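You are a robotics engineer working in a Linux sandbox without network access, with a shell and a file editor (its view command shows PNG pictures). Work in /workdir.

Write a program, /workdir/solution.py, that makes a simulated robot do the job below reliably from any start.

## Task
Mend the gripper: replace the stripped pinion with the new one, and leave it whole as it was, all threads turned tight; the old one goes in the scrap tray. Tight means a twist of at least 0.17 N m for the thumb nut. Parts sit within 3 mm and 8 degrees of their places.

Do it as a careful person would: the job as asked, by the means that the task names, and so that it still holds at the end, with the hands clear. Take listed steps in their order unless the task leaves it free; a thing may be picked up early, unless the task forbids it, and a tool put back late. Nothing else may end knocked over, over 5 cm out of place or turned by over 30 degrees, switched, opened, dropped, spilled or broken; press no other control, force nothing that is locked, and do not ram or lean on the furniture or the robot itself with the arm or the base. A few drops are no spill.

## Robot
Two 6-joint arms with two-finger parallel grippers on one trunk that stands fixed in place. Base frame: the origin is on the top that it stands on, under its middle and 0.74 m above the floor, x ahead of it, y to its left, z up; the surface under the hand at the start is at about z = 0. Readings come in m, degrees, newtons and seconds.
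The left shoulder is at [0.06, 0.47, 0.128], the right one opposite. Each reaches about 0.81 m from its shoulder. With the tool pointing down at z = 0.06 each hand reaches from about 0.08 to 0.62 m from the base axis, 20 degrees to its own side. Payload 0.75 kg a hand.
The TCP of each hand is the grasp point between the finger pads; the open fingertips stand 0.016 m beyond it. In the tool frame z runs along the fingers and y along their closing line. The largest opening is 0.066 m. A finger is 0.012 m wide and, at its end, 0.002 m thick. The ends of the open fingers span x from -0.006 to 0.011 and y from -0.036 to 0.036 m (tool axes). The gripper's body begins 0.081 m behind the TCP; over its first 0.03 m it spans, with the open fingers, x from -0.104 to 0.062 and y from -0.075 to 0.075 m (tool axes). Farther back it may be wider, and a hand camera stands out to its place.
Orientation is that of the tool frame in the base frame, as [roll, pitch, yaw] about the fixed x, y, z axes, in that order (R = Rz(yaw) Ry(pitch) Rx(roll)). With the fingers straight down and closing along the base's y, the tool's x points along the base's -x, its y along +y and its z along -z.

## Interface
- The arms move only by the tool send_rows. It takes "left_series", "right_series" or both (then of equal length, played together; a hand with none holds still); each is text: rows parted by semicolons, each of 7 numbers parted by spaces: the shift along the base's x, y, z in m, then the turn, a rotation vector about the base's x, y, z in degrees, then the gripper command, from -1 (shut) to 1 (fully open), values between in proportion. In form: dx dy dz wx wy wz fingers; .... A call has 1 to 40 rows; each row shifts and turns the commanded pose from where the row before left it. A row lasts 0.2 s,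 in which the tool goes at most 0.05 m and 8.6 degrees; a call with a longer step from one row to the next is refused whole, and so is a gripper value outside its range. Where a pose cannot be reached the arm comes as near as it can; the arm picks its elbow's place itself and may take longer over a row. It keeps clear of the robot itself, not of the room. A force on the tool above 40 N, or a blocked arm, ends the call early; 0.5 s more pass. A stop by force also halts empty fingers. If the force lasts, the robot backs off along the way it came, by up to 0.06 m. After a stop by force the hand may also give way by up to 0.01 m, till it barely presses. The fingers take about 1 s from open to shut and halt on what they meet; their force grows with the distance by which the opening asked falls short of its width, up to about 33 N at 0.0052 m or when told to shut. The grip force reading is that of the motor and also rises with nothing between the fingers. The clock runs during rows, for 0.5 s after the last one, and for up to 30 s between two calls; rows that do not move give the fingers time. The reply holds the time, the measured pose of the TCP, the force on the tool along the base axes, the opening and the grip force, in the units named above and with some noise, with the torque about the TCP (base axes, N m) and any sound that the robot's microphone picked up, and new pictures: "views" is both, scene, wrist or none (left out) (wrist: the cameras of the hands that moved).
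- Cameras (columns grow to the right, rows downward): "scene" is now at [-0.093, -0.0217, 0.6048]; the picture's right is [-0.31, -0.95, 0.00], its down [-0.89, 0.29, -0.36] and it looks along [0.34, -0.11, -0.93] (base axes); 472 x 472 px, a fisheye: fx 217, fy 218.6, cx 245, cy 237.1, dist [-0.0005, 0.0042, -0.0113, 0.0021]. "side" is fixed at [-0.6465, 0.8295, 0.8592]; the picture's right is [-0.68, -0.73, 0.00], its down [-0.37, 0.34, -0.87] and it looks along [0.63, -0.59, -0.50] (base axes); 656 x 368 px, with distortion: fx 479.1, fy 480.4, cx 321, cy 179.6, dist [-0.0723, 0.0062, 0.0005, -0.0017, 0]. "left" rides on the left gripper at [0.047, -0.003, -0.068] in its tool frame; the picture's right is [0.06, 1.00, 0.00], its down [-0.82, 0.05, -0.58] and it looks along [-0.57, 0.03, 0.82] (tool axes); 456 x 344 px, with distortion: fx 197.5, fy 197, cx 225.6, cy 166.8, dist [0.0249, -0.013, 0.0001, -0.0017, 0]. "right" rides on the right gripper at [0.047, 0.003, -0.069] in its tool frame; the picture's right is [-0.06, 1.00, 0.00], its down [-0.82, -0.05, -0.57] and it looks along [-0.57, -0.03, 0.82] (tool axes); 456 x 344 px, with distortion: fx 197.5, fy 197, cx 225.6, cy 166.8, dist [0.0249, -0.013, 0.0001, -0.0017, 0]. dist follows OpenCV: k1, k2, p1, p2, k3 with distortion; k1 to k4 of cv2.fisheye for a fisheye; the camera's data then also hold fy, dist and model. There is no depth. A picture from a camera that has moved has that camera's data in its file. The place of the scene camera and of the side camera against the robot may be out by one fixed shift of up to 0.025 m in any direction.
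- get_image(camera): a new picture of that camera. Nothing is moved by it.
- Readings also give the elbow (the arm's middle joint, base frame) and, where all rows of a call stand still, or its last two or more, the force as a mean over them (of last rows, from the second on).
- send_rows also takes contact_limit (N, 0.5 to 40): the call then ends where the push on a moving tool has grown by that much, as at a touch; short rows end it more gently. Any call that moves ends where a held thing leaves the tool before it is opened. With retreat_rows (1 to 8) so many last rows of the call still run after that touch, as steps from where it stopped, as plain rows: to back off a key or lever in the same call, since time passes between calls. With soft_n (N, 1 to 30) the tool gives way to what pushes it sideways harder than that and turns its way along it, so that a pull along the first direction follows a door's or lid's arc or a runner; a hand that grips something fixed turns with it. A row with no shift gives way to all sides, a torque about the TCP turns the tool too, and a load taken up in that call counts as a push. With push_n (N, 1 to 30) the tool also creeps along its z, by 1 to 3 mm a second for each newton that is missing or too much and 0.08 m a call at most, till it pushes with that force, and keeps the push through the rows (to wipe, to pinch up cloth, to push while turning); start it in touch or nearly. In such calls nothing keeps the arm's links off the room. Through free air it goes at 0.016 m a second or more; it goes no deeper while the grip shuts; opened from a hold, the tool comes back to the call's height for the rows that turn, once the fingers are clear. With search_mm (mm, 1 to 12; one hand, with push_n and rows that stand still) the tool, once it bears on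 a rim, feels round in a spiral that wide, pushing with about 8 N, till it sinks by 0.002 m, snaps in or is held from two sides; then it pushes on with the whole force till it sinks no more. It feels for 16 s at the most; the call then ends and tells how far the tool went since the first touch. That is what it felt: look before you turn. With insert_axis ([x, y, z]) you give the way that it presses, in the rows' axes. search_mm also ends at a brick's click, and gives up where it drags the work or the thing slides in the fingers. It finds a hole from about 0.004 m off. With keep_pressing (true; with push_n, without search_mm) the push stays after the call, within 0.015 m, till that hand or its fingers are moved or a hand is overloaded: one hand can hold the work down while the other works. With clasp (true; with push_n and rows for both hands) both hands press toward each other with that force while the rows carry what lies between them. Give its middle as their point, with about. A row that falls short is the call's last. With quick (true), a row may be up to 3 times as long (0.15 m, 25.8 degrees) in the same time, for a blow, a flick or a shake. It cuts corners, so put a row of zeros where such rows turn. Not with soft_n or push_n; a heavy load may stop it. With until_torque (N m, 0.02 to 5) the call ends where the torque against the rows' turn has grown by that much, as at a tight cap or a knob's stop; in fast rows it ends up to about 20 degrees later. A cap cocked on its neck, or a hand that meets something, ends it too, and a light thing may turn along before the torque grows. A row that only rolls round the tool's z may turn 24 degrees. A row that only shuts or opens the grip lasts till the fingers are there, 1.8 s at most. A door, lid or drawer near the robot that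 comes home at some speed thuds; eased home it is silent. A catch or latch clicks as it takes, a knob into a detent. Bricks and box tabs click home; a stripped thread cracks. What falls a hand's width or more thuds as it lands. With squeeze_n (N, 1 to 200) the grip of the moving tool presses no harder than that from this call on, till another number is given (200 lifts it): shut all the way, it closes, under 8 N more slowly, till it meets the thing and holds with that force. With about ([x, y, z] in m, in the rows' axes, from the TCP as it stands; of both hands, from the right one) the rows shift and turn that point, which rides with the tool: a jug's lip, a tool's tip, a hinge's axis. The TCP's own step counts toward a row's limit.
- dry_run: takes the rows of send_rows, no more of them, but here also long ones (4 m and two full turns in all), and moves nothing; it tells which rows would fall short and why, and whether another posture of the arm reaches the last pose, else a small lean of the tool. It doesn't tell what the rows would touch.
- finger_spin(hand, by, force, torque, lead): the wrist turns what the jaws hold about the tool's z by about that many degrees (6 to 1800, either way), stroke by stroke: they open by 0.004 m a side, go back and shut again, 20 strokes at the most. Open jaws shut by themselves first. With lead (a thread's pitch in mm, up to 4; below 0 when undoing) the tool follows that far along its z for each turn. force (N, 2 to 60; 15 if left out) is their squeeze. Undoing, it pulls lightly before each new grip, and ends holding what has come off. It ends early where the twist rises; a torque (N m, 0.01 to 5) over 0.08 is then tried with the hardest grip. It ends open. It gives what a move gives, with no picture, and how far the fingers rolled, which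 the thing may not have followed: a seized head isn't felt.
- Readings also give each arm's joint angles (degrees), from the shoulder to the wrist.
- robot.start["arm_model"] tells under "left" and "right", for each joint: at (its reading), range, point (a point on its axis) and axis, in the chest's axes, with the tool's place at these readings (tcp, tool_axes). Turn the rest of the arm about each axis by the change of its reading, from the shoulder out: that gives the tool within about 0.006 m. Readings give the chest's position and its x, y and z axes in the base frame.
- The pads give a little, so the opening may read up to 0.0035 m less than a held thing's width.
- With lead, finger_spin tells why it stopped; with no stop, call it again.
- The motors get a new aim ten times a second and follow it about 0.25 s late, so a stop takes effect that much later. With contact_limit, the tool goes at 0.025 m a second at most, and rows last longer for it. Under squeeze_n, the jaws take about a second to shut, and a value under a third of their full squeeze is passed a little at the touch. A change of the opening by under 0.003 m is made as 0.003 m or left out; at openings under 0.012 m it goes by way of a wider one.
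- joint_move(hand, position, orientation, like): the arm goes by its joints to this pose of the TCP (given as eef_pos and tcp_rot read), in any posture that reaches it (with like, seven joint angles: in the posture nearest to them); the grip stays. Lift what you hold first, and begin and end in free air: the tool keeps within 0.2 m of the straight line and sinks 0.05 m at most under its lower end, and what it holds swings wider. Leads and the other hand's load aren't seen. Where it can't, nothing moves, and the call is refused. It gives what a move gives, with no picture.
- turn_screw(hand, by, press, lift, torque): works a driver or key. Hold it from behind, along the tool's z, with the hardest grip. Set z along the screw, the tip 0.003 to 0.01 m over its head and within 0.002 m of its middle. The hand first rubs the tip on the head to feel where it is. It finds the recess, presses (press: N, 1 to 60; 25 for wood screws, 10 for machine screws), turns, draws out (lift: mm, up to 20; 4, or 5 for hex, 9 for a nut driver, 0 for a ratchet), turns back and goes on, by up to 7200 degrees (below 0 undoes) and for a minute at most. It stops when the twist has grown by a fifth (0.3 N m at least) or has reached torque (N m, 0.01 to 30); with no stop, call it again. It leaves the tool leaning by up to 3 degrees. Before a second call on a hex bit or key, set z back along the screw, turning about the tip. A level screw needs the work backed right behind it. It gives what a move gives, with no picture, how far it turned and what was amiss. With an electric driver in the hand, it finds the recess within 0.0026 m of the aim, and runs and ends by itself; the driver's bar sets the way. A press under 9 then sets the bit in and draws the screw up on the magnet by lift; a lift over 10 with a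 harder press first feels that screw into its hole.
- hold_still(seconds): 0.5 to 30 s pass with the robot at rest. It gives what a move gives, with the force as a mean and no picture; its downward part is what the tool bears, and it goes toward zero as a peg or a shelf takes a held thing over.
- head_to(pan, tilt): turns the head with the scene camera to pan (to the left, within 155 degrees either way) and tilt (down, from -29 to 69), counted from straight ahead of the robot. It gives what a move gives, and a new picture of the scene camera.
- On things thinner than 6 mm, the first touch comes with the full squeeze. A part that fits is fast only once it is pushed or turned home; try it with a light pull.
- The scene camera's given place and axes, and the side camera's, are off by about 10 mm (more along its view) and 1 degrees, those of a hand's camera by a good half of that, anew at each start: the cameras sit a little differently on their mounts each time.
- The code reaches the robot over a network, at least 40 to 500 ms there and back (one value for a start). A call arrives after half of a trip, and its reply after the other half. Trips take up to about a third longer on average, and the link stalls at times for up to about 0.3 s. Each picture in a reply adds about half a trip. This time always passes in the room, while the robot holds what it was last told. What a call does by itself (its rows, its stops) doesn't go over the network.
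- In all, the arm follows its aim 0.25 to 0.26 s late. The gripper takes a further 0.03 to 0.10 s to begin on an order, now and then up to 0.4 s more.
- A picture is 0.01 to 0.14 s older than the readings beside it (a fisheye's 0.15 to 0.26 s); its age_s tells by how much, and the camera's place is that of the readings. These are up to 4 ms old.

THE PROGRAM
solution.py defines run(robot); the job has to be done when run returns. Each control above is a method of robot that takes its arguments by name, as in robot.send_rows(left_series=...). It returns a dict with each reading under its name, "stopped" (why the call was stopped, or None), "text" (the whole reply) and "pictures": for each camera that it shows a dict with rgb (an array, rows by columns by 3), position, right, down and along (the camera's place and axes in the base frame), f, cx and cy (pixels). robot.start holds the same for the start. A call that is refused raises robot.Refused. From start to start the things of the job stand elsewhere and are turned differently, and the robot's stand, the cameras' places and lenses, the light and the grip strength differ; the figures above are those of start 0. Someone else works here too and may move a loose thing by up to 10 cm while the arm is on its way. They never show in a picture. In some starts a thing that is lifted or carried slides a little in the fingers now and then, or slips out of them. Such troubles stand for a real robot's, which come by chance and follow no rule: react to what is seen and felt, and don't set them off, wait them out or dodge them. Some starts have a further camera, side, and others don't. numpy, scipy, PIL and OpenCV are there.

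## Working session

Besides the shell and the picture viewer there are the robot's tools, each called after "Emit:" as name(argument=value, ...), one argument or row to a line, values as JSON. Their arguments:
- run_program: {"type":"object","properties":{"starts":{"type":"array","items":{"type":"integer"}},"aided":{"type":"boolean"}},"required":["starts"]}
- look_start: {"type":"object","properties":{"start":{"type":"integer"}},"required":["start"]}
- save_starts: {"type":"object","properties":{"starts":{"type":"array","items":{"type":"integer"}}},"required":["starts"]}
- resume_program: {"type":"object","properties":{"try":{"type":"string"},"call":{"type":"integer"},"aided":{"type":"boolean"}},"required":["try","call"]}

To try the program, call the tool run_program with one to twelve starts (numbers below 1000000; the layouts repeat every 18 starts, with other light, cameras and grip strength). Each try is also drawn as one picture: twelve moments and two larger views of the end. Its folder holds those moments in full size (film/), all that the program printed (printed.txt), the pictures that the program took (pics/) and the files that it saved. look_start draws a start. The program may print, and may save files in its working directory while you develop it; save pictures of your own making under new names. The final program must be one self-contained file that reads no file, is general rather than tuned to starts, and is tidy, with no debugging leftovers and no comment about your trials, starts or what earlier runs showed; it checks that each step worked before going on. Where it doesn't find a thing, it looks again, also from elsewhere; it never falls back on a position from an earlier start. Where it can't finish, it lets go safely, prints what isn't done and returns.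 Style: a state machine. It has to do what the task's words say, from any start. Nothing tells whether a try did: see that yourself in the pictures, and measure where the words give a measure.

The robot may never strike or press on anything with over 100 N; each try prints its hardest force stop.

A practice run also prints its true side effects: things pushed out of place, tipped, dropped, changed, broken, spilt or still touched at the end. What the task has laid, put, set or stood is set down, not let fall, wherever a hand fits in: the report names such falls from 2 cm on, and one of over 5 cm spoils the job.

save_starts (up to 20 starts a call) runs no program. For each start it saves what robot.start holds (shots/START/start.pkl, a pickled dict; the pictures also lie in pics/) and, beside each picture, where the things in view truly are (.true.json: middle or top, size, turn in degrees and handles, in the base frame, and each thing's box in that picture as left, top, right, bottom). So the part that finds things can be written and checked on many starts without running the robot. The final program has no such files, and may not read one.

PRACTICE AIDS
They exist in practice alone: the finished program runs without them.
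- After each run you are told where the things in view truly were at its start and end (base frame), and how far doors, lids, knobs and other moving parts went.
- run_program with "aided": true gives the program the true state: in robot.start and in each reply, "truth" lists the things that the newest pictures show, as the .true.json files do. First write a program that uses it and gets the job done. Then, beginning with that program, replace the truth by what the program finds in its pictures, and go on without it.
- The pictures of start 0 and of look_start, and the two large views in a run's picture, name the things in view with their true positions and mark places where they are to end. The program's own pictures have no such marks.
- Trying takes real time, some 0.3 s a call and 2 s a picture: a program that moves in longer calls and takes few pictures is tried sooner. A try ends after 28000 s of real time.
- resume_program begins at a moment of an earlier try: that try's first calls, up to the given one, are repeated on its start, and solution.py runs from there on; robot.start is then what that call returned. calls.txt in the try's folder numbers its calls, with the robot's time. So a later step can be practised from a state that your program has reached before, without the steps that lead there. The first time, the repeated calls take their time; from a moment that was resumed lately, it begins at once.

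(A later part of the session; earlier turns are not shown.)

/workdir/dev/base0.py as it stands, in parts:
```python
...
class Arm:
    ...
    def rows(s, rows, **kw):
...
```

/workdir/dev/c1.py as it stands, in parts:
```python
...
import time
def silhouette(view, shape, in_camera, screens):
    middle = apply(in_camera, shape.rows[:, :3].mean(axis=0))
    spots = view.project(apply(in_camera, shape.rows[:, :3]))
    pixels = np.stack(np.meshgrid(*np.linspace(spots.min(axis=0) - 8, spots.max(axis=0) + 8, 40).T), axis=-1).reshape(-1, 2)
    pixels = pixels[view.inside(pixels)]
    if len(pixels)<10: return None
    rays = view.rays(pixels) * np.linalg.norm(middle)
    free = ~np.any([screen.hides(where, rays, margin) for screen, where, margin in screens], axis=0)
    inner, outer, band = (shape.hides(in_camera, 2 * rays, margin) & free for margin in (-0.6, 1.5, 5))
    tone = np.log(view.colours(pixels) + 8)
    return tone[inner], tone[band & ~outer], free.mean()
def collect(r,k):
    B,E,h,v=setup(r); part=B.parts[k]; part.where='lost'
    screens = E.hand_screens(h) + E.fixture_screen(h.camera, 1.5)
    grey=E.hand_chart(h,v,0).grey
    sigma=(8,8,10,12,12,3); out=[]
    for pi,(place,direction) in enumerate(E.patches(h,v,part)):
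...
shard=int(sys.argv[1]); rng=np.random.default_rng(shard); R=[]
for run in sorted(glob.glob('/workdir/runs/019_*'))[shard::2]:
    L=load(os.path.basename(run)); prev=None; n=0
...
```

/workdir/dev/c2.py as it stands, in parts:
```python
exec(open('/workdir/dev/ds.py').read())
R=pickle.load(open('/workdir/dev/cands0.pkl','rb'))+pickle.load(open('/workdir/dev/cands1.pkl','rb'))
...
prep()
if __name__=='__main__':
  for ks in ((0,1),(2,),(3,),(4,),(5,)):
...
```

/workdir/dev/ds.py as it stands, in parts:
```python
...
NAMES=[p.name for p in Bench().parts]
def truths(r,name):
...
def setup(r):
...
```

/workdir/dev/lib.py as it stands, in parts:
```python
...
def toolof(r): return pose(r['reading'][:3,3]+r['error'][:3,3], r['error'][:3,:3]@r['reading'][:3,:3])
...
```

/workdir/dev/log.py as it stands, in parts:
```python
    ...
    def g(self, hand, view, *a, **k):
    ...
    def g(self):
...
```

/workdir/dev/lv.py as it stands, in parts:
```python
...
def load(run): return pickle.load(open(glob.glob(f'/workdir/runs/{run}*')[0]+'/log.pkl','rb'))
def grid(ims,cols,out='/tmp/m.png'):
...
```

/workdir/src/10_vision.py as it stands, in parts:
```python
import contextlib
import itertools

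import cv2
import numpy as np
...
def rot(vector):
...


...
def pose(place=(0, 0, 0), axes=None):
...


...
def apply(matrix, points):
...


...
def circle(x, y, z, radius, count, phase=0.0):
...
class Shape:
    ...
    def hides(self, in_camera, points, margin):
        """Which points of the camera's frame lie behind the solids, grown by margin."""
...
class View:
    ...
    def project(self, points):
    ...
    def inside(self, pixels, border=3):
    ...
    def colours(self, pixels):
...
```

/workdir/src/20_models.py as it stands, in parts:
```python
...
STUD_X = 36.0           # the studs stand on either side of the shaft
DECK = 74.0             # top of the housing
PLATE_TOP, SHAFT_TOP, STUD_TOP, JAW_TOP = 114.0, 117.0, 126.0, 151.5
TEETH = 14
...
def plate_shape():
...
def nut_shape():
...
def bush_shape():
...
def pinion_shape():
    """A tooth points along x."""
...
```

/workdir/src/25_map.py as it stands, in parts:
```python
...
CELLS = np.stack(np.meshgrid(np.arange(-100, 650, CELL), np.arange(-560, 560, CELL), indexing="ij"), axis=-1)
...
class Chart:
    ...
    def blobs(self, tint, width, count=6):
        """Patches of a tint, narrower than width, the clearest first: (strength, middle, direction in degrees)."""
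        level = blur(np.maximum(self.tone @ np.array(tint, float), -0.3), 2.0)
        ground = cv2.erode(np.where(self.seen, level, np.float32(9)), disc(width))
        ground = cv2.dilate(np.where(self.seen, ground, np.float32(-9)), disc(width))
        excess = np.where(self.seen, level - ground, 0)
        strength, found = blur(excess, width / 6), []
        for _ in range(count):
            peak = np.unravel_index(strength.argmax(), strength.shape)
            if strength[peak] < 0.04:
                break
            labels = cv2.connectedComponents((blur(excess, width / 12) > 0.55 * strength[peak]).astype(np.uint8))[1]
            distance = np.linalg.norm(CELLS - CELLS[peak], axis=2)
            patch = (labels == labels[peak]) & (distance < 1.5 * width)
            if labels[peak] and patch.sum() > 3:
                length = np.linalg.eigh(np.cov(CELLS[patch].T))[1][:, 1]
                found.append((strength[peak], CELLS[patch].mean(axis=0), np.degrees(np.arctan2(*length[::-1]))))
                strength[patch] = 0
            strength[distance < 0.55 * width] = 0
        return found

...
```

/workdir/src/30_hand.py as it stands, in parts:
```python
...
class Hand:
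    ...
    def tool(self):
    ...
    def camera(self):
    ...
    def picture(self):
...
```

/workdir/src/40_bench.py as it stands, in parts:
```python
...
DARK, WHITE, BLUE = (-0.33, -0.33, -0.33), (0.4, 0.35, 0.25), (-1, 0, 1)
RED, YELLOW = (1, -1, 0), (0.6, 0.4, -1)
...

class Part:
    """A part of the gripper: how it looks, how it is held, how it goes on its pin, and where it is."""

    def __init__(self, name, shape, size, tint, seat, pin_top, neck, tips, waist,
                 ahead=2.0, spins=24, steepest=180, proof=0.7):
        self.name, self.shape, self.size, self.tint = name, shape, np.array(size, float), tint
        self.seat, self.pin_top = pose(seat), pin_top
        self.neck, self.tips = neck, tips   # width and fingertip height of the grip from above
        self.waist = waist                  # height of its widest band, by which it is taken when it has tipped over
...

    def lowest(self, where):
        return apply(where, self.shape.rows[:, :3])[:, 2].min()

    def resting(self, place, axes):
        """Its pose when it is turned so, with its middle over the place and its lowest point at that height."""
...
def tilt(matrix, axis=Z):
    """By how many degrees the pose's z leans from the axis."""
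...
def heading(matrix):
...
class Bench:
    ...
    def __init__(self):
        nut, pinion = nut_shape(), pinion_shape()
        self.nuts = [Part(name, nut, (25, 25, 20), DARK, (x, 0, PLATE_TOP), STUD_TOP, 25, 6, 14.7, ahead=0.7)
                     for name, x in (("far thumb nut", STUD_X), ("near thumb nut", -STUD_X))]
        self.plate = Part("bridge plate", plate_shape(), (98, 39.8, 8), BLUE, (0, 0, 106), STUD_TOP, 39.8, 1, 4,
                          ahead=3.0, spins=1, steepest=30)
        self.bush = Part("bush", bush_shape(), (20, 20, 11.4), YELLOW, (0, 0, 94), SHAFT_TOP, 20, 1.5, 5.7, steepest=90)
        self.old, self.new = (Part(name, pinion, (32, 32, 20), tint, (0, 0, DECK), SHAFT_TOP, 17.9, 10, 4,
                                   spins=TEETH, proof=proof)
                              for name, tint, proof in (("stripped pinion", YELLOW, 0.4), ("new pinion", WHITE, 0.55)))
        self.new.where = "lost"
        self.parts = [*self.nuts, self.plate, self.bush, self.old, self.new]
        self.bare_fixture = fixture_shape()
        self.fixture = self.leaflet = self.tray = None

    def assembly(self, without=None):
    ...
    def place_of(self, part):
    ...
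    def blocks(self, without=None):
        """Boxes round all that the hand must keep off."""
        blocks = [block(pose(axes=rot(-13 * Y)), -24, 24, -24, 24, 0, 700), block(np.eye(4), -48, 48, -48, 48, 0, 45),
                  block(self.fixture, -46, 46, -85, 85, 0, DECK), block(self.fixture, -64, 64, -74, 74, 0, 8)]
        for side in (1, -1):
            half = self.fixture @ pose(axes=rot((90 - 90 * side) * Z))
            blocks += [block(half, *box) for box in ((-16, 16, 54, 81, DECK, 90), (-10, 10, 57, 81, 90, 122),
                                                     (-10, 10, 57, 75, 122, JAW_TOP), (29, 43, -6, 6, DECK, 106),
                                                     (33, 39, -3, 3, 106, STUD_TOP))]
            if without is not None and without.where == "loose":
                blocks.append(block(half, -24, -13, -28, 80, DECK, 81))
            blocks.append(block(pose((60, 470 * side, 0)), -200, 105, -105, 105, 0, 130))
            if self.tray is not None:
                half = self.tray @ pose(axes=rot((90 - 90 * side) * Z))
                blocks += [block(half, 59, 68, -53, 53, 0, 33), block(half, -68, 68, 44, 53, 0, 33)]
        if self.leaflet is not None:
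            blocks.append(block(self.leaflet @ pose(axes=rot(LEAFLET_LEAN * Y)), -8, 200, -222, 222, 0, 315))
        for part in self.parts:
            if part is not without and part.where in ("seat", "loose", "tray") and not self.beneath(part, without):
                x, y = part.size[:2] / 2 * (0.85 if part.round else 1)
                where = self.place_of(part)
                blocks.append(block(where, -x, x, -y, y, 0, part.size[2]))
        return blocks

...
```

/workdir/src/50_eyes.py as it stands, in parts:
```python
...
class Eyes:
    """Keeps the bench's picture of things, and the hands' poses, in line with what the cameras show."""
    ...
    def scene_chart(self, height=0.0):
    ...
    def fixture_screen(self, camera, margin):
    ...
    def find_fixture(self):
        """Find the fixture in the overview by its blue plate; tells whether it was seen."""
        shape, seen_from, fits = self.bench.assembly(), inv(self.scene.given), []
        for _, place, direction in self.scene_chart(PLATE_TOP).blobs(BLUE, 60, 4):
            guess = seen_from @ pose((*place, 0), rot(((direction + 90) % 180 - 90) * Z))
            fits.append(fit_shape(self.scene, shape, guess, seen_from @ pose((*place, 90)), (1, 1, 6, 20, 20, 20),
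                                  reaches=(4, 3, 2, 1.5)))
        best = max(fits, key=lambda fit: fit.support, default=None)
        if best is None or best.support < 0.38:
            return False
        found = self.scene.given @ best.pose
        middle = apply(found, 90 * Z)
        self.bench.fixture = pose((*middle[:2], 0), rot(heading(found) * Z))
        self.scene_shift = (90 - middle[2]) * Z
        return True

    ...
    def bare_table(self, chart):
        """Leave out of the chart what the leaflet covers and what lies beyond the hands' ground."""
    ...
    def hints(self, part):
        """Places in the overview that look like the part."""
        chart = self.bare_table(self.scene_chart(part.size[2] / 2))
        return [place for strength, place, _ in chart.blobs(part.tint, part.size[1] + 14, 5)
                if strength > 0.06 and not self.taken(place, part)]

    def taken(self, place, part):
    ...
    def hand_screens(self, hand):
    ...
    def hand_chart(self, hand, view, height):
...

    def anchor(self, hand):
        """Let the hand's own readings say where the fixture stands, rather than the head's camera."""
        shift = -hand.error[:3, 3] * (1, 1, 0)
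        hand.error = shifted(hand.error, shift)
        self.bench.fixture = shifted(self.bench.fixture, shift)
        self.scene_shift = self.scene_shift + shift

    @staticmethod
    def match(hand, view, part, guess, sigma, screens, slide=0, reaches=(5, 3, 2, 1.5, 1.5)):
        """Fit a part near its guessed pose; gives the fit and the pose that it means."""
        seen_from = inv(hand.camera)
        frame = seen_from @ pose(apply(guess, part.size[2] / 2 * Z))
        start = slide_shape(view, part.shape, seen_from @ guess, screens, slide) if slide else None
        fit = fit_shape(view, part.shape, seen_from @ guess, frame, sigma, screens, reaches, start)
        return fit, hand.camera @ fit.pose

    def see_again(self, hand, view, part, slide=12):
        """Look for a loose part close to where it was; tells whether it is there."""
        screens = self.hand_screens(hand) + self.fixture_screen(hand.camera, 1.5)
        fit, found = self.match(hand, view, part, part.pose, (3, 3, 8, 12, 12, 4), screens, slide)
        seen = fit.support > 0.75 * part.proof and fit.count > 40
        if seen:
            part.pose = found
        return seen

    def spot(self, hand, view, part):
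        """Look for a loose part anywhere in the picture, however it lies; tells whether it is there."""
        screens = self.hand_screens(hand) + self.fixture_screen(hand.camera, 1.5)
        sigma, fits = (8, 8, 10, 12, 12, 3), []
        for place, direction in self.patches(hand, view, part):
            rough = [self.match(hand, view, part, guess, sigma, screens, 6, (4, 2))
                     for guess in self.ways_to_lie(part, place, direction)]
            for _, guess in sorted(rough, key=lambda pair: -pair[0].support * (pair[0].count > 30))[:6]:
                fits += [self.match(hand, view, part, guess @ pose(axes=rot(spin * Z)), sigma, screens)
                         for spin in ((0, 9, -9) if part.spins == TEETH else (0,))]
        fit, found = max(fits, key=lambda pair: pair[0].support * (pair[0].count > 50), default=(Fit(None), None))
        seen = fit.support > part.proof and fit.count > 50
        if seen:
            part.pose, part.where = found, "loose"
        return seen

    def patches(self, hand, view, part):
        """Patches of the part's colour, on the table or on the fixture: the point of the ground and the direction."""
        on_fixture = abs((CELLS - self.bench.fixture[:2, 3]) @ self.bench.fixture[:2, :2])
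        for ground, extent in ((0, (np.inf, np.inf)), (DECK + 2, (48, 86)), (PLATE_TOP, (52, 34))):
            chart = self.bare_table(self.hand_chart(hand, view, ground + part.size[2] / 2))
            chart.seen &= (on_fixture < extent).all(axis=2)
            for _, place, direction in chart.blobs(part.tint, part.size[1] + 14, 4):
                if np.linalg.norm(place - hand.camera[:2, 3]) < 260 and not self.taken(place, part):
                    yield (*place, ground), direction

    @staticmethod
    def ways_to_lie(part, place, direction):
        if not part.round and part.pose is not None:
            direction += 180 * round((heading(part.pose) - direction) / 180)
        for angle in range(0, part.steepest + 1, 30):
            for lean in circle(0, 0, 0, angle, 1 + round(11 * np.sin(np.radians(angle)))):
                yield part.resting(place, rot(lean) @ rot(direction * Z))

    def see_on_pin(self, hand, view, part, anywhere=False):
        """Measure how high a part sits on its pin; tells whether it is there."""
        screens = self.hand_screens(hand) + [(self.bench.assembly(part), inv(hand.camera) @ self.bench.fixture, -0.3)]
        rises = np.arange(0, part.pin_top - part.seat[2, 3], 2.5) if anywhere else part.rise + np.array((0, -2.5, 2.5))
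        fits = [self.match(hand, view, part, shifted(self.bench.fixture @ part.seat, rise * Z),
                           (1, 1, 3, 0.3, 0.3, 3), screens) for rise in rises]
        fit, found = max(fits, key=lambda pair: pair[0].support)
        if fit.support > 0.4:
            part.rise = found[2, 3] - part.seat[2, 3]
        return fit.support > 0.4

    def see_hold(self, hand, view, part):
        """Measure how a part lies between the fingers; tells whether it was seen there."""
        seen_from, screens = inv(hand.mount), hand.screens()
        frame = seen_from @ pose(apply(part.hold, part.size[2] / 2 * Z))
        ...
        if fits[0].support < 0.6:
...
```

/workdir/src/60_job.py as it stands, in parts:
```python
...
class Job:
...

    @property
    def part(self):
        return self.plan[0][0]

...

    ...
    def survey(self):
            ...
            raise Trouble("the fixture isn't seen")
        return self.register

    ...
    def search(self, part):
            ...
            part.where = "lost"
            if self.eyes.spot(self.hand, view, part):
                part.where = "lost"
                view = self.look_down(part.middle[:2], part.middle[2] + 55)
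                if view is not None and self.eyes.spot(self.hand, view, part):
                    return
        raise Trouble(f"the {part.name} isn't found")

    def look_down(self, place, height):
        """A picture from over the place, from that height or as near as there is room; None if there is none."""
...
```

View /tmp/m.png

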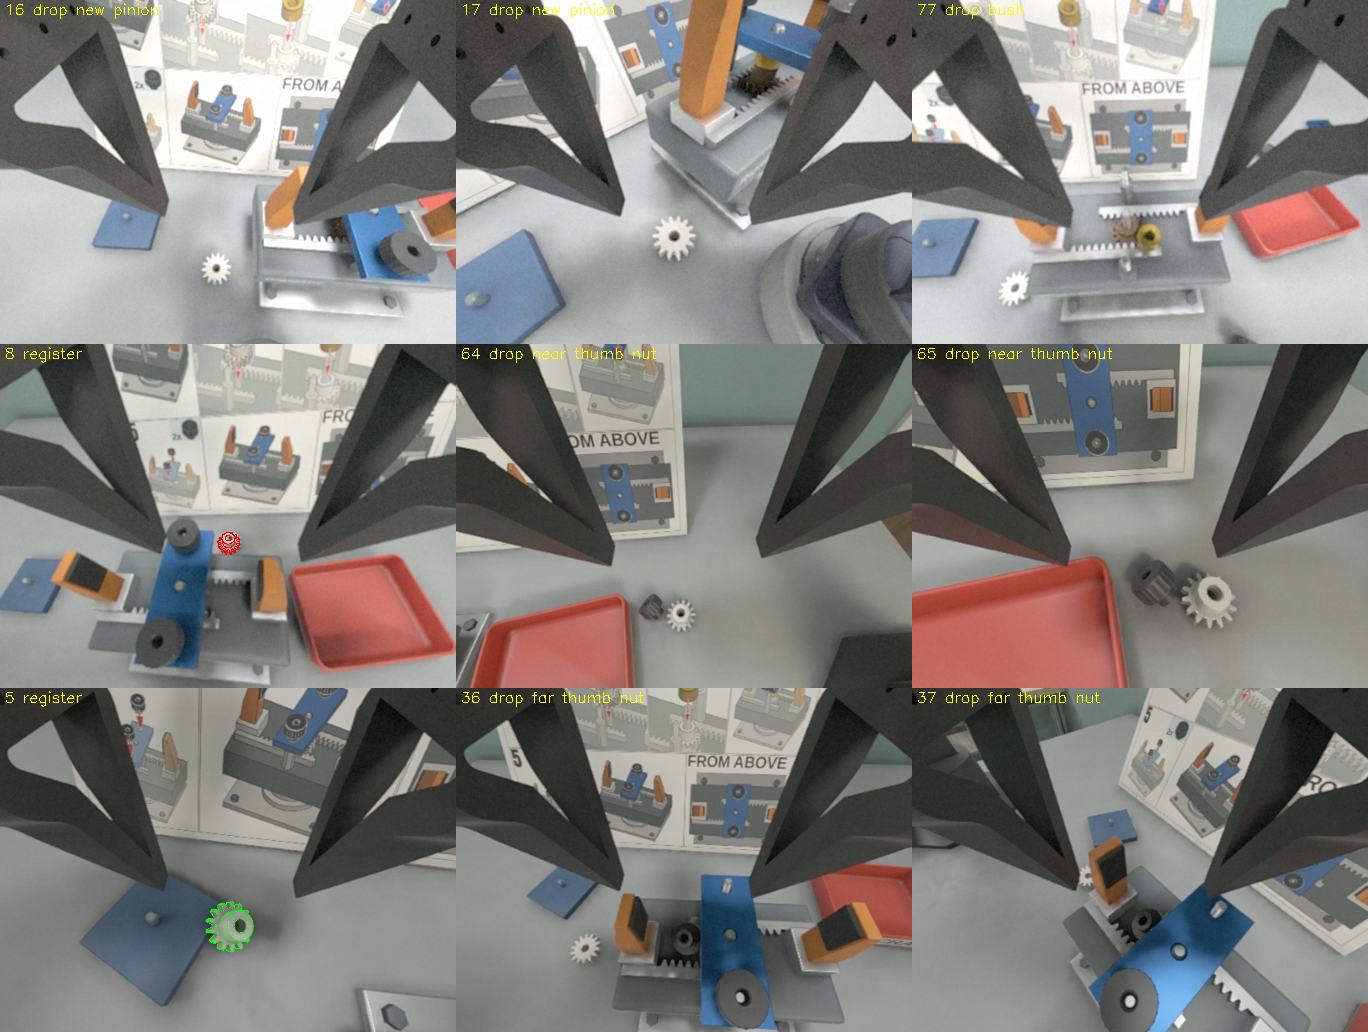

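```bash
cd /workdir; python3 - <<'E'
def sub(f,a,b):
    s=open(f).read(); assert s.count(a)==1,(f,a,s.count(a)); open(f,'w').write(s.replace(a,b))
def cut(f,a,b,new):
    s=open(f).read(); i=s.index(a); j=s.index(b,i); open(f,'w').write(s[:i]+new+s[j:])
V='src/10_vision.py'; M='src/25_map.py'; B='src/40_bench.py'; J='src/60_job.py'; Y='src/50_eyes.py'
s=open(V).read()
open(V,'w').write(s+'''

def silhouette(view, shape, in_camera, screens):
    """The picture's tones inside the shape's outline and in a band round it; none if it is mostly hidden."""
    points = apply(in_camera, shape.rows[:, :3])
    spots = view.project(points)
    pixels = np.stack(np.meshgrid(*np.linspace(spots.min(axis=0) - 8, spots.max(axis=0) + 8, 40).T), axis=-1)
    pixels = pixels.reshape(-1, 2)
    rays, free = view.rays(pixels) * np.linalg.norm(points.mean(axis=0)), view.inside(pixels)
    for screen, where, margin in screens:
        free &= ~screen.hides(where, rays, margin)
    inner, rim, outer = (shape.hides(in_camera, 2 * rays, margin) for margin in (-0.6, 1.5, 5))
    free &= (free & inner).sum() > 0.45 * inner.sum()
    tones = np.log(view.colours(pixels) + 8)
    return tones[inner & free], tones[outer & ~rim & free]
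''')
sub(M,'''        """Patches of a tint, narrower than width, the clearest first: (strength, middle, direction in degrees)."""''',
'''        """Patches of a tint, narrower than width, the clearest first: (strength, middle, direction, tone)."""''')
sub(M,'''                found.append((strength[peak], CELLS[patch].mean(axis=0), np.degrees(np.arctan2(*length[::-1]))))
''','''                found.append((strength[peak], CELLS[patch].mean(axis=0), np.degrees(np.arctan2(*length[::-1])),
                              np.median(self.tone[patch], axis=0)))
''')
cut(B,'class Part:','    @property\n    def middle','''@dataclass(eq=False)
class Part:
    """A part of the gripper: how it looks, how it is held, how it goes on its pin, and where it is."""

    name: str
    shape: Shape
    size: tuple
    tint: tuple                 # the way in which its colour stands out
    hue: tuple                  # its red against green and its green against blue, beside the table's
    proof: float                # the evidence that a picture must give for it
    rests: tuple                # the tilts at which it can lie on the table
    seat: np.ndarray
    pin_top: float
    neck: float                 # its width where it is taken from above,
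    tips: float                 # and the height of the fingertips then
    waist: float                # height of its widest band, by which it is taken when it has tipped over
    ahead: float = 2.0          # where it lies along the tool's x
    spins: int = 24             # in how many evenly spaced directions it may go on
    where: str = "seat"         # or "loose", "hand", "tray", "lost"
    rise: float = 0.0           # how far above its seat it sits on the pin
    pose: np.ndarray = None     # where it was last seen loose
    hold: np.ndarray = None     # its pose in the tool's frame
    width: float = 0.0          # across the faces that the fingers take

    @property
    def round(self):
        return self.size[0] == self.size[1]

''')
sub(B,'''    def lowest(self, where):''','''    def off_hue(self, tone):
        return np.linalg.norm(np.diff(tone) + self.hue)

    def lowest(self, where):''')
cut(B,'        nut, pinion = nut_shape()','        self.parts = [','''        nut, pinion = nut_shape(), pinion_shape()
        self.nuts = [Part(name, nut, (25, 25, 20), DARK, (0, 0), 50, (0, 57, 90, 180), pose((x, 0, PLATE_TOP)),
                          STUD_TOP, neck=25, tips=6, waist=14.7, ahead=0.7)
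                     for name, x in (("far thumb nut", STUD_X), ("near thumb nut", -STUD_X))]
        self.plate = Part("bridge plate", plate_shape(), (98, 39.8, 8), BLUE, (-0.68, -0.5), 90, (0,), pose(106 * Z),
                          STUD_TOP, neck=39.8, tips=1, waist=4, ahead=3.0, spins=1)
        self.bush = Part("bush", bush_shape(), (20, 20, 11.4), YELLOW, (0.19, 0.87), 30, (0, 90), pose(94 * Z),
                         SHAFT_TOP, neck=20, tips=1.5, waist=5.7)
        self.old, self.new = (Part(name, pinion, (32, 32, 20), tint, hue, proof, (0, 121, 180), pose(DECK * Z),
                                   SHAFT_TOP, neck=17.9, tips=10, waist=4, spins=TEETH)
                              for name, tint, hue, proof in (("stripped pinion", YELLOW, (0.22, 0.31), 30),
                                                             ("new pinion", WHITE, (0.03, 0.04), 70)))
        self.new.where = "lost"
''')
sub(B,"x, y = part.size[:2] / 2 * (0.85 if part.round else 1)","x, y = np.array(part.size[:2]) / 2 * (0.85 if part.round else 1)")
sub(V,"import itertools\n","import itertools\nfrom dataclasses import dataclass\n")
sub(Y,"for _, place, direction in self.scene_chart(PLATE_TOP)","for _, place, direction, _ in self.scene_chart(PLATE_TOP)")
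sub(Y,'''        return [place for strength, place, _ in chart.blobs(part.tint, part.size[1] + 14, 5)
                if strength > 0.06 and not self.taken(place, part)]''','''        return [place for strength, place, _, tone in chart.blobs(part.tint, part.size[1] + 14, 8)
                if strength > 0.06 and part.off_hue(tone) < 0.55 and not self.taken(place, part)][:5]''')
cut(Y,'    def see_again(','    def see_on_pin(','''    @staticmethod
    def evidence(view, part, fit, screens, grey):
        """The confirmed edge samples less a share of the missed ones, weighed by how well the colour fills them."""
        inner, band = silhouette(view, part.shape, fit.pose, screens)
        if fit.support < 0.24 or min(len(inner), len(band)) < 30 or part.off_hue(np.median(inner, axis=0) - grey) > 0.24:
            return 0.0
        inner, band = inner @ part.tint, band @ part.tint
        middle = (np.median(inner) + np.median(band)) / 2
        return fit.count * (1.3 - 0.3 / fit.support) * (np.mean(inner > middle) + np.mean(band < middle) - 1)

    def see_again(self, hand, view, part, slide=12):
        """Look for a loose part close to where it was; tells whether it is there."""
        screens = self.hand_screens(hand) + self.fixture_screen(hand.camera, 1.5)
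        fit, found = self.match(hand, view, part, part.pose, (3, 3, 8, 12, 12, 4), screens, slide)
        seen = self.evidence(view, part, fit, screens, self.hand_chart(hand, view, 0).grey) > 0.4 * part.proof
        if seen:
            part.pose = found
        return seen

    def spot(self, hand, view, part, near=None):
        """Look for a part, however it lies: anywhere in the picture, or strictly and near a place."""
        screens = self.hand_screens(hand) + self.fixture_screen(hand.camera, 1.5)
        grey, sigma, best = self.hand_chart(hand, view, 0).grey, (8, 8, 10, 12, 12, 3), (0, None)
        for place, direction in self.patches(hand, view, part, near):
            rough = [self.match(hand, view, part, guess, sigma, screens, 6, (4, 2))
                     for guess in self.ways_to_lie(part, place, direction)]
            rough.sort(key=lambda pair: -pair[0].count * pair[0].support)
            for (_, guess), spin in itertools.product(rough[:6], (0, 9, -9) if part.spins == TEETH else (0,)):
                fit, found = self.match(hand, view, part, guess @ pose(axes=rot(spin * Z)), sigma, screens)
                evidence = self.evidence(view, part, fit, screens, grey)
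                askew = min(abs(tilt(found) - np.array(part.rests))) / (40 if place[2] else 20)
                merit = evidence / (1 + askew ** 2 + ((part.lowest(found) - place[2]) / 15) ** 2)
                if evidence > part.proof * (0.7 if near is None else 1) and merit > best[0]:
                    best = merit, found
        if best[1] is not None:
            part.pose = best[1]
        return best[1] is not None

    def patches(self, hand, view, part, near):
        """Patches of the part's colour, on the table or on the fixture: the point of the ground and the direction."""
        on_fixture = abs((CELLS - self.bench.fixture[:2, 3]) @ self.bench.fixture[:2, :2])
        middle, radius = (hand.camera[:2, 3], 260) if near is None else (near[:2], 25)
        for ground, extent in ((0, (np.inf, np.inf)), (DECK + 2, (48, 86)), (PLATE_TOP, (52, 34))):
            if ground > hand.camera[2, 3] - 70 or (near is not None and abs(near[2] - ground) > 45):
                continue
            chart = self.bare_table(self.hand_chart(hand, view, ground + part.size[2] / 2))
            chart.seen &= (on_fixture < extent).all(axis=2)
            yield from [((*place, ground), direction)
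                        for _, place, direction, tone in chart.blobs(part.tint, part.size[1] + 14, 12)
                        if np.linalg.norm(place - middle) < radius and part.off_hue(tone) < 0.4
                        and not self.taken(place, part)][:4]

    @staticmethod
    def ways_to_lie(part, place, direction):
        if not part.round and part.pose is not None:
            direction += 180 * round((heading(part.pose) - direction) / 180)
        for angle in {*part.rests, 28, *[152] * (180 in part.rests)}:
            spins = (0, 9, -9) if part.spins == TEETH and angle % 180 == 0 else (0,)
            for lean in circle(0, 0, 0, angle, 1 + round(11 * np.sin(np.radians(angle)))):
                yield from (part.resting(place, rot(lean) @ rot((direction + spin) * Z)) for spin in spins)

''')
sub(J,'''            if self.eyes.spot(self.hand, view, part):
                part.where = "lost"
                view = self.look_down(part.middle[:2], part.middle[2] + 55)
                if view is not None and self.eyes.spot(self.hand, view, part):
                    return
''','''            if self.eyes.spot(self.hand, view, part):
                view = self.look_down(part.middle[:2], part.middle[2] + 55)
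                if view is not None and self.eyes.spot(self.hand, view, part, part.middle):
                    part.where = "loose"
                    return
''')
E
cat > dev/t3.py <<'E'
"""t3.py shard: new spot on the drop looks"""
exec(open('/workdir/dev/ds.py').read())
import time
def try_spot(r,k,close,rng):
    B,E,h,v=setup(r); part=B.parts[k]; part.where='lost'; ts=truths(r,part.name)
    if k<2: ts=[t for t in ts if not(B.parts[1-k].where!='lost' and np.linalg.norm(B.place_of(B.parts[1-k])[:2,3]-t[0][:2])<22 and abs(B.place_of(B.parts[1-k])[2,3]+10-t[0][2])<15)]
    t=min(ts,key=lambda t:np.linalg.norm(t[0][:2]-h.tool[:2,3]),default=None)
    ev=[]; e0=Eyes.evidence
    def e1(view,part,fit,screens,grey):
        e=e0(view,part,fit,screens,grey); ev.append((e,fit)); return e
    E.evidence=e1; t0=time.time()
    ok=E.spot(h,v,part,t[0]+rng.normal(0,4,3) if close and t else None)
    s='%s %s %s'%(part.name[:8],'close' if close else 'far', t and '%s t%d'%(t[0].round(),t[1]))
    if not ok: res='MISS' if t else 'none'; s+=' best %.0f'%max([e for e,f in ev],default=-1)
    else:
        e,f=[(e,f) for e,f in ev if np.allclose(h.camera@f.pose,part.pose)][0]
        d=np.linalg.norm((part.middle-t[0])*(1,1,.5)) if t else 999; g=(lambda a:min(a,180-a)) if k in(2,3) else (lambda a:a)
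        res='FALSE' if d>25 else 'TILT' if abs(g(tilt(part.pose))-g(t[1]))>18 else 'ok'
        s+=' -> %s t%.0f ev %.0f s%.2f/%d'%(part.middle.round(),tilt(part.pose),e,f.support,f.count)
    return res,s+' %.1fs'%(time.time()-t0)
if __name__=='__main__':
  shard=int(sys.argv[1]); rng=np.random.default_rng(shard)
  for run in sorted(glob.glob('/workdir/runs/019_*'))[shard::2]:
    L=load(os.path.basename(run))
    for i,r in enumerate(L):
        if r['side']=='scene' or not r['bench'] or r['bench']['fixture'] is None: continue
        if any(p[0]=='hand' for p in r['bench']['parts']): continue
        if run.endswith('114') and i>11: break
        if r['tag'].startswith('drop'): k=NAMES.index(r['tag'][5:]); close=i>1 and L[i-2]['side']=='scene' and L[i-1]['tag']==r['tag']
        elif r['tag']=='register' and any(f[0]=='spot' for f in r['fits']): k=5; close=toolof(r)[2,3]<150
        else: continue
        print(run[-3:],i,*try_spot(r,k,close,rng),flush=True)
E
export OPENBLAS_NUM_THREADS=1; python3 dev/t3.py 0 > /tmp/c0.txt 2>&1 & python3 dev/t3.py 1 > /tmp/c1.txt 2>&1; wait; cat /tmp/c0.txt /tmp/c1.txt > /tmp/c.txt;  awk '{print $3, ($0~/close/?"close":"far")}' /tmp/c.txt | sort | uniq -c; grep -v " ok \| none " /tmp/c.txt
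```

```text
      9 FALSE far
     19 MISS close
     41 MISS far
      1 TILT close
      2 TILT far
      3 none far
     59 ok close
    110 ok far
112 81 MISS bush close [122.  43.  92.] t90 best 12 0.7s
114 5 MISS new pini far [279.  19.  10.] t0 best 13 13.6s
114 6 MISS new pini close [279.  19.  10.] t0 best 48 1.4s
116 15 MISS new pini far [ 94. 201.  10.] t0 best 26 9.0s
116 84 MISS stripped far [ 148. -171.   13.] t121 best 20 3.1s
116 87 MISS stripped close [ 148. -171.   13.] t121 best -1 0.1s
118 17 MISS new pini close [107.  52.  10.] t180 best 0 1.5s
118 66 MISS bridge p far [ 318. -431.    4.] t0 best -1 0.2s
118 68 MISS bridge p far [ 318. -431.    4.] t0 best -1 0.2s
118 69 MISS bridge p close [ 318. -431.    4.] t0 best -1 0.1s
120 6 MISS new pini far [ 70. 240.  10.] t0 best 0 4.7s
120 7 FALSE new pini far [ 70. 240.  10.] t0 -> [294. 195.  20.] t105 ev 106 s0.57/242 4.9s
120 8 MISS new pini far [ 70. 240.  10.] t0 best 27 12.0s
120 9 MISS new pini close [ 70. 240.  10.] t0 best -1 0.1s
120 11 MISS new pini close [ 70. 240.  10.] t0 best 7 1.5s
120 12 MISS new pini far [ 70. 240.  10.] t0 best 2 4.9s
120 14 MISS new pini far [ 70. 240.  10.] t0 best 20 11.7s
120 15 MISS new pini far [ 70. 240.  10.] t0 best 0 3.9s
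120 16 MISS new pini far [ 70. 240.  10.] t0 best 0 9.4s
120 18 MISS new pini close [ 70. 240.  10.] t0 best 0 5.0s
120 19 MISS new pini far [ 70. 240.  10.] t0 best 5 7.9s
120 20 MISS new pini far [ 70. 240.  10.] t0 best 0 3.4s
120 22 MISS new pini close [ 70. 240.  10.] t0 best 32 1.3s
120 23 MISS new pini far [ 70. 240.  10.] t0 best 0 9.1s
120 24 MISS new pini far [ 70. 240.  10.] t0 best 5 5.2s
120 25 MISS new pini far [ 70. 240.  10.] t0 best 9 6.7s
120 26 MISS new pini far [ 70. 240.  10.] t0 best 0 3.5s
120 27 MISS new pini far [ 70. 240.  10.] t0 best 1 4.7s
120 29 MISS new pini close [ 70. 240.  10.] t0 best 0 5.1s
120 30 MISS new pini far [ 70. 240.  10.] t0 best -1 0.2s
120 31 MISS new pini far [ 70. 240.  10.] t0 best 19 2.3s
120 32 MISS new pini far [ 70. 240.  10.] t0 best 1 5.2s
120 33 MISS new pini far [ 70. 240.  10.] t0 best -1 0.2s
120 34 MISS new pini far [ 70. 240.  10.] t0 best -1 0.2s
120 35 MISS new pini far [ 70. 240.  10.] t0 best -1 0.2s
122 34 FALSE far thum far [  56. -138.   11.] t57 -> [224. -23.  11.] t65 ev 47 s0.50/99 4.1s
122 56 FALSE near thu far [161. -65. 124.] t0 -> [ 171. -134.   89.] t65 ev 46 s0.50/93 4.5s
122 59 MISS near thu close [161. -65. 124.] t0 best 35 1.5s
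122 81 MISS stripped far [ 308. -410.   10.] t0 best 20 1.2s
122 83 MISS stripped far [ 308. -410.   10.] t0 best 8 1.1s
113 8 MISS new pini far [232.   5.  10.] t0 best 25 11.8s
113 9 FALSE new pini far [232.   5.  10.] t0 -> [104. -33.  89.] t124 ev 50 s0.46/151 10.8s
113 40 MISS far thum far [91. 62. 18.] t180 best 6 2.1s
113 42 MISS far thum far [91. 62. 18.] t180 best 23 4.2s
113 43 MISS far thum close [91. 62. 18.] t180 best 9 0.7s
113 62 FALSE near thu far [ 198. -226.   11.] t57 -> [ 282. -179.   12.] t83 ev 37 s0.49/98 2.1s
113 65 MISS near thu close [ 198. -226.   11.] t57 best 49 1.9s
113 89 MISS stripped far [ 263. -209.   13.] t122 best 0 1.1s
115 16 FALSE new pini far [ 10. 158.  10.] t0 -> [284. 143.  12.] t138 ev 79 s0.47/202 7.5s
115 88 MISS stripped far [55. 78. 10.] t180 best 0 2.0s
117 36 MISS far thum far [144.  60.  88.] t157 best 11 4.5s
117 37 MISS far thum close [144.  60.  88.] t157 best 14 2.3s
117 76 TILT bush far [100.  63.  80.] t0 -> [106.  61.  77.] t23 ev 93 s0.88/115 0.7s
119 8 MISS new pini close [106. 169.  10.] t0 best 0 1.4s
119 11 MISS new pini close [106. 169.  10.] t0 best 0 1.4s
119 12 MISS new pini far [106. 169.  10.] t0 best 0 5.5s
119 14 MISS new pini close [106. 169.  10.] t0 best -1 0.2s
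119 15 MISS new pini far [106. 169.  10.] t0 best 11 12.5s
119 17 MISS new pini close [106. 169.  10.] t0 best -1 0.1s
119 18 MISS new pini far [106. 169.  10.] t0 best 1 8.3s
119 49 MISS far thum far [ 14. -81.  11.] t57 best 32 4.3s
119 71 FALSE near thu far [145. -97.  11.] t57 -> [171.  -9.  81.] t82 ev 56 s0.61/118 4.1s
119 89 MISS bush far [218.  48.  10.] t90 best -1 0.2s
119 101 TILT stripped close [256. 115.  10.] t0 -> [247. 121.  17.] t114 ev 43 s0.47/187 3.5s
121 56 MISS near thu far [ 165. -320.   10.] t0 best 24 2.0s
121 74 MISS bush far [74.  2.  6.] t0 best -1 0.2s
123 34 FALSE far thum far [ 130. -379.   12.] t91 -> [165. -83.  89.] t99 ev 39 s0.55/67 3.9s
123 36 TILT far thum far [ 129. -379.   12.] t90 -> [ 126. -368.   11.] t168 ev 60 s0.51/135 2.1s
123 37 MISS far thum close [ 129. -379.   12.] t90 best 46 0.6s
123 56 FALSE near thu far [ 190. -294.   12.] t90 -> [ 203. -113.   12.] t91 ev 49 s0.62/118 1.8s
123 74 MISS bush far [57. 60.  6.] t180 best -1 0.2s
123 85 MISS stripped far [ 301. -269.   10.] t0 best 9 1.1s
```

```bash
cd /workdir; cat > dev/v2.py <<'E'
"""v2.py cols scale run:idx ...  whole pictures"""
exec(open('/workdir/dev/ds.py').read())
cache={}; ims=[]
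for a in sys.argv[3:]:
    run,i=a.split(':'); run=run if '_' in run else '019_start'+run
    if run not in cache: cache[run]=load(run)
    im=picture(cache[run][int(i)],float(sys.argv[2]),0); cv2.putText(im,run[-4:],(4,30),0,0.5,(0,255,255),1); ims.append(im)
grid(ims,int(sys.argv[1]))
E
python3 dev/v2.py 4 1 114:5 114:6 116:15 116:87 113:43 119:101 123:37 122:83 115:88 121:56 123:85 120:7
```

```text
(no output)
```

View /tmp/m.png

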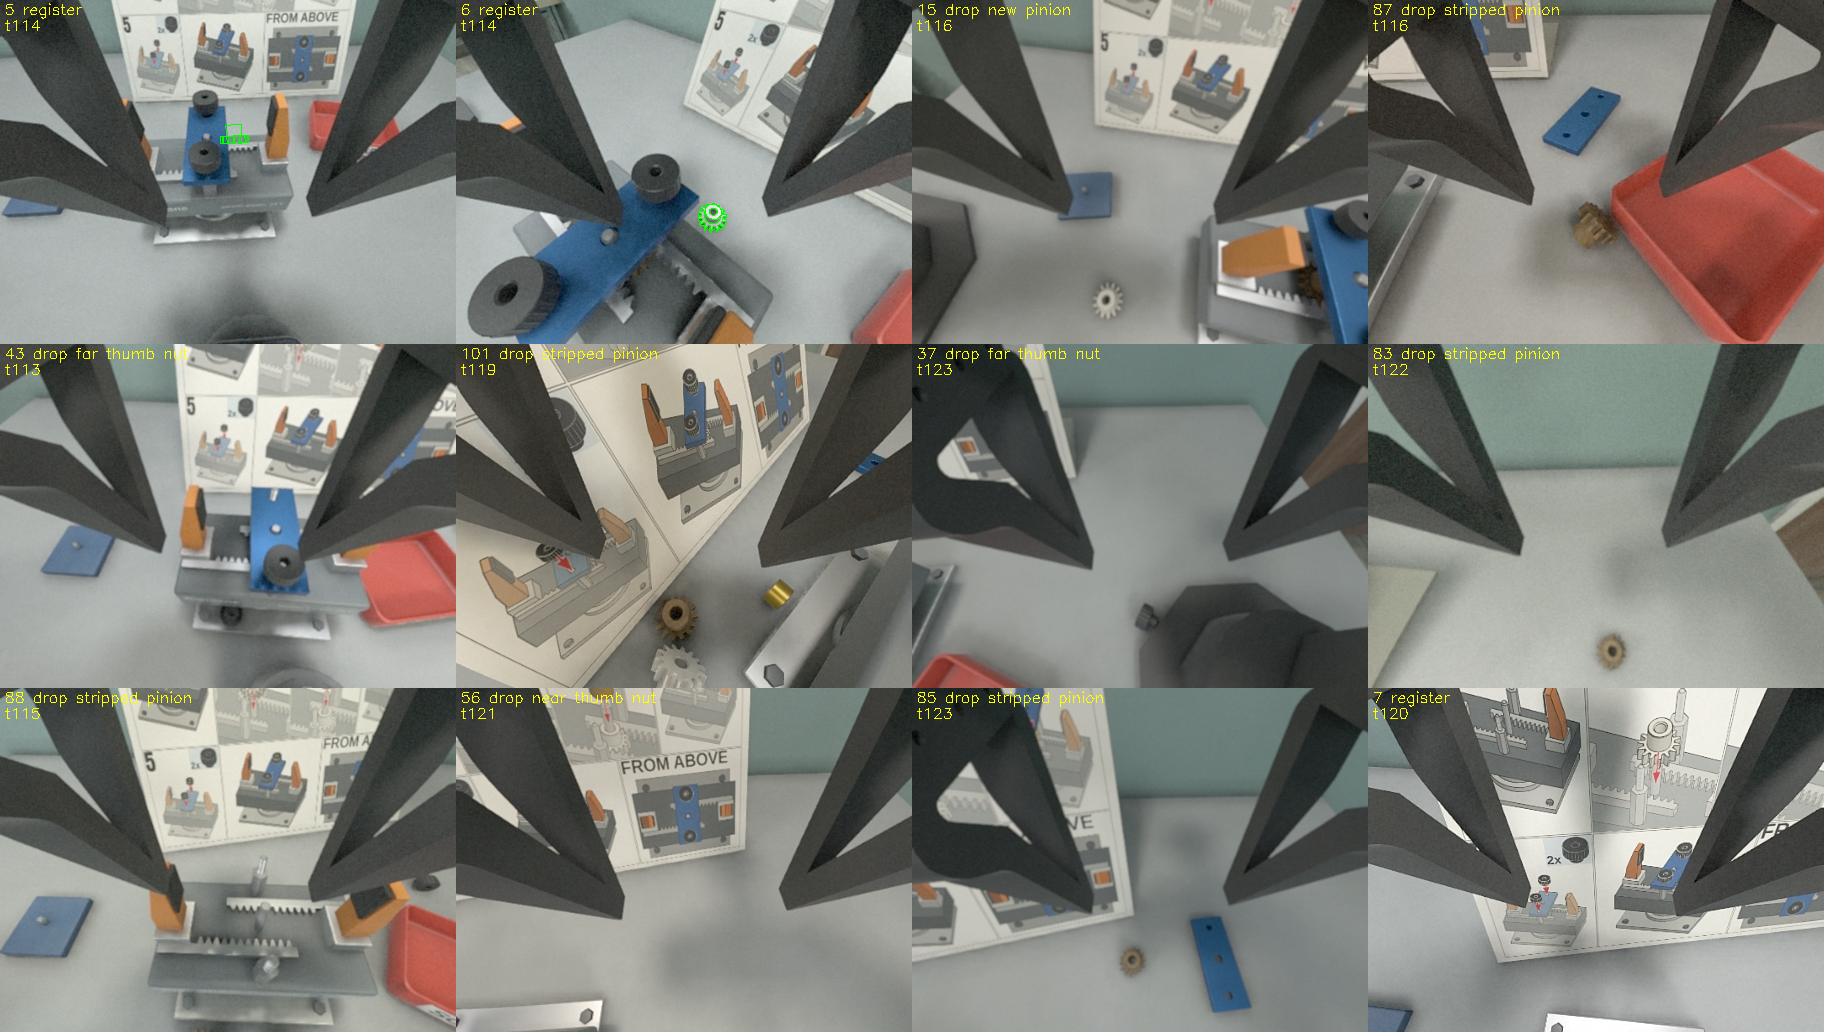

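```bash
cd /workdir; cat > dev/b1.py <<'E'
exec(open('/workdir/dev/ds.py').read())
def sharp(rgb):
    g=rgb.astype(np.float32).mean(axis=2)
    s=[np.percentile(np.hypot(*np.gradient(cv2.GaussianBlur(g,(0,0),k))),99) for k in(.6,2.5)]
    return s[0]/s[1]
for run in ('019_start116','019_start122','019_start123','019_start113'):
    L=load(run); out=[]
    for i,r in enumerate(L):
        if r['side']=='scene': continue
        out.append('%d%s%s:%.1f'%(i,r['side'][0],r['tag'][0],sharp(r['picture']['rgb'])))
    print(run,' '.join(out))
print({k:v for k,v in L[5]['picture'].items() if k!='rgb'})
E
python3 dev/b1.py; grep -B4 -A1 "look 85 " runs/019_start123/log.txt | cut -c1-160;  grep -B4 -A1 "look 15 " runs/019_start116/log.txt | cut -c1-160
```

```text
019_start116 0rs:2.1 1ls:1.9 3rr:2.5 4rr:2.1 5lr:2.0 6lr:2.0 7lp:2.0 8lp:2.0 9lp:1.9 10lp:1.9 11lp:1.9 12lp:1.8 13lc:1.8 15ld:2.0 17ld:2.0 18ld:2.0 19rt:2.5 20rt:2.5 21rt:2.6 22ru:2.2 23ru:2.2 24ru:2.2 25ru:2.2 26ru:2.2 27ru:2.2 28ru:2.2 29ru:2.2 30ru:2.2 31ru:2.2 32ru:2.2 33ru:2.2 34ru:2.3 35rc:2.3 37rd:2.4 39ld:1.9 40ld:2.0 41rt:2.5 42rt:2.5 43rt:2.5 44ru:2.1 45ru:2.1 46ru:2.1 47ru:2.1 48ru:2.1 49ru:2.1 50ru:2.1 51ru:2.1 52ru:2.1 53ru:2.0 54ru:2.1 55ru:2.0 56ru:2.1 57rc:2.4 59rd:2.4 61rd:2.1 62rd:2.0 63rt:2.5 64rt:2.5 65rt:2.5 66rc:2.5 68rd:2.2 70rd:2.2 71rd:2.3 72rt:2.2 73rt:2.2 74rt:2.1 75rc:2.2 77rd:2.6 79rt:2.4 80rt:2.4 81rt:2.4 82rc:2.4 84rd:2.4 86rd:2.3 87rd:2.4
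019_start122 0rs:1.9 1ls:2.1 3rr:2.0 4lr:2.2 5lr:2.2 6lp:2.2 7lp:2.2 8lp:2.1 9lp:2.0 10lp:1.9 11lc:1.9 13ld:2.1 15ld:2.0 16ld:2.1 17rt:2.1 18rt:2.1 19rt:2.0 20ru:2.0 21ru:2.0 22ru:2.0 23ru:2.0 24ru:2.0 25ru:2.0 26ru:2.0 27ru:2.0 28ru:2.0 29ru:2.0 30ru:2.0 31ru:2.1 32rc:2.3 34rd:2.1 36rd:2.0 37rd:1.9 38rt:2.1 39rt:2.1 40rt:2.1 41ru:1.7 42ru:1.8 43ru:1.8 44ru:1.8 45ru:1.8 46ru:1.8 47ru:1.8 48ru:1.8 49ru:1.8 50ru:1.8 51ru:1.8 52ru:1.8 53ru:1.8 54rc:2.0 56rd:2.1 58rd:2.0 59rd:2.1 60rt:2.1 61rt:2.2 62rt:2.3 63rc:2.1 65rd:1.9 67rd:1.8 68rd:1.9 69rt:2.0 70rt:2.0 71rt:2.0 72rc:2.0 74rd:2.1 76rt:2.1 77rt:2.0 78rt:2.0 79rc:2.0 81rd:1.9 83rd:1.8 84rd:1.8
019_start123 0rs:1.8 1ls:2.3 3rr:2.0 4lr:2.0 5lr:2.3 6lp:2.1 7lp:2.1 8lp:2.2 9lp:2.1 10lp:2.1 11lc:1.9 13ld:2.3 15ld:2.3 16ld:2.3 17rt:2.1 18rt:2.1 19rt:2.1 20ru:1.9 21ru:1.9 22ru:1.9 23ru:1.9 24ru:1.9 25ru:1.9 26ru:1.9 27ru:1.9 28ru:1.9 29ru:1.9 30ru:1.9 31ru:1.9 32rc:1.9 34rd:2.0 36rd:1.9 37rd:1.9 38rt:2.0 39rt:2.0 40rt:2.0 41ru:1.9 42ru:1.8 43ru:1.8 44ru:1.8 45ru:1.9 46ru:1.8 47ru:1.8 48ru:1.8 49ru:1.8 50ru:1.8 51ru:1.8 52ru:1.9 53ru:1.9 54rc:1.9 56rd:1.9 58rd:2.0 59rd:1.9 60rt:2.0 61rt:2.0 62rt:2.0 63rc:2.0 65rd:1.9 67rd:2.0 68rd:1.9 69rt:2.0 70rt:1.9 71rt:1.9 72rc:2.0 74rd:2.0 76ld:2.6 77ld:2.5 78rt:2.0 79rt:1.9 80rt:1.9 81rc:1.9 83rd:2.0 85rd:1.9 86rd:2.0
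019_start113 0rs:2.0 1ls:1.9 3rr:2.4 4rr:2.5 5rr:2.3 6lr:2.0 7lr:2.0 8lr:2.1 9lr:2.1 10rr:2.4 11rr:2.3 12rp:2.3 13rp:2.6 14rp:2.2 15rp:2.2 16rp:2.1 17rc:2.1 19rd:2.4 21rd:2.3 22rd:2.3 23rt:2.4 24rt:2.5 25rt:2.5 26ru:2.3 27ru:2.2 28ru:2.3 29ru:2.2 30ru:2.2 31ru:2.3 32ru:2.3 33ru:2.3 34ru:2.2 35ru:2.2 36ru:2.3 37ru:2.3 38rc:2.3 40rd:2.3 42ld:2.1 43ld:2.1 44rt:2.3 45rt:2.3 46rt:2.4 47ru:2.2 48ru:2.2 49ru:2.1 50ru:2.1 51ru:2.1 52ru:2.1 53ru:2.1 54ru:2.1 55ru:2.1 56ru:2.1 57ru:2.1 58ru:2.2 59ru:2.1 60rc:2.3 62rd:2.2 64rd:2.4 65rd:2.3 66rt:2.4 67rt:2.4 68rt:2.4 69rc:2.3 71rd:2.1 73rd:2.2 74rd:2.0 75rt:2.3 76rt:2.3 77rt:2.2 78rc:2.3 80rd:2.5 82rd:2.5 83rd:2.4 84rt:2.4 85rt:2.2 86rt:2.2 87rc:2.4 89rd:2.4 91rd:2.6 92rd:2.5
{'position': array([0.01, 0.01, 0.25]), 'right': array([-0.64,  0.76,  0.  ]), 'down': array([0.63, 0.53, 0.56]), 'along': array([ 0.43,  0.36, -0.83]), 'f': 197.5, 'cx': 225.6, 'cy': 166.8, 'fy': 197.0, 'dist': array([ 0.02, -0.01,  0.  , -0.  ,  0.  ]), 'model': 'radial', 'age_s': 0.038}
    t 1039.1 r p [ 305.7 -281.7  206.2] r [ 0.   0.1 -0.2] gap 65.9 gf 0.1 F [-1.3, -0.9, -3.0] tw -0.04 q5 36.7 
    t 1040.9 r p [ 305.4 -283.5  179.7] r [-0.2 -0.  -0.2] gap 65.9 gf 0.0 F [2.1, -0.2, 1.2] tw 0.02 q5 36.3 
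    t 1042.2 r p [ 305.4 -283.4  179.7] r [-0.2 -0.  -0.2] gap 65.9 gf 0.1 F [2.3, 0.2, 0.0] tw 0.04 q5 36.3 
    t 1043.0 r p [ 305.4 -283.4  179.7] r [-0.2 -0.  -0.2] gap 65.9 gf 0.0 F [0.1, -2.3, -0.4] tw 0.01 q5 36.3 
  look 85 right t 1043.0
    truth [('new pinio', [237, 98, 10], -150.0, 0), ('brass bus', [57, 60, 6], 165.0, 180), ('bridge pl', [299, -369, 4], -87.0, 0), ('thumb nut', [190, -294, 1
DROP new pinion from [139.1 172.5 188.8] False
    t 151.0 l p [139.9 171.7 188.2] r [-0.6  0.7  5. ] gap 58.9 gf 0.1 F [0.5, -5.3, 0.4] tw -0.02 q5 79.3 
    t 152.4 l p [140.  171.5 188.2] r [-0.7  0.7  5. ] gap 65.8 gf 0.1 F [1.3, -8.4, 2.9] tw 0.02 q5 79.3 
    t 153.3 l p [140.  171.5 188.2] r [-0.7  0.7  5. ] gap 65.8 gf 0.0 F [0.0, -3.4, 0.8] tw 0.01 q5 79.3 
  look 15 left t 153.3
    truth [('new pinio', [94, 201, 10], 6.0, 0), ('bridge pl', [140, 30, 110], -90.0, 0), ('thumb nut', [104, 30, 124], -90.0, 0), ('thumb nut', [176, 30, 124],
```

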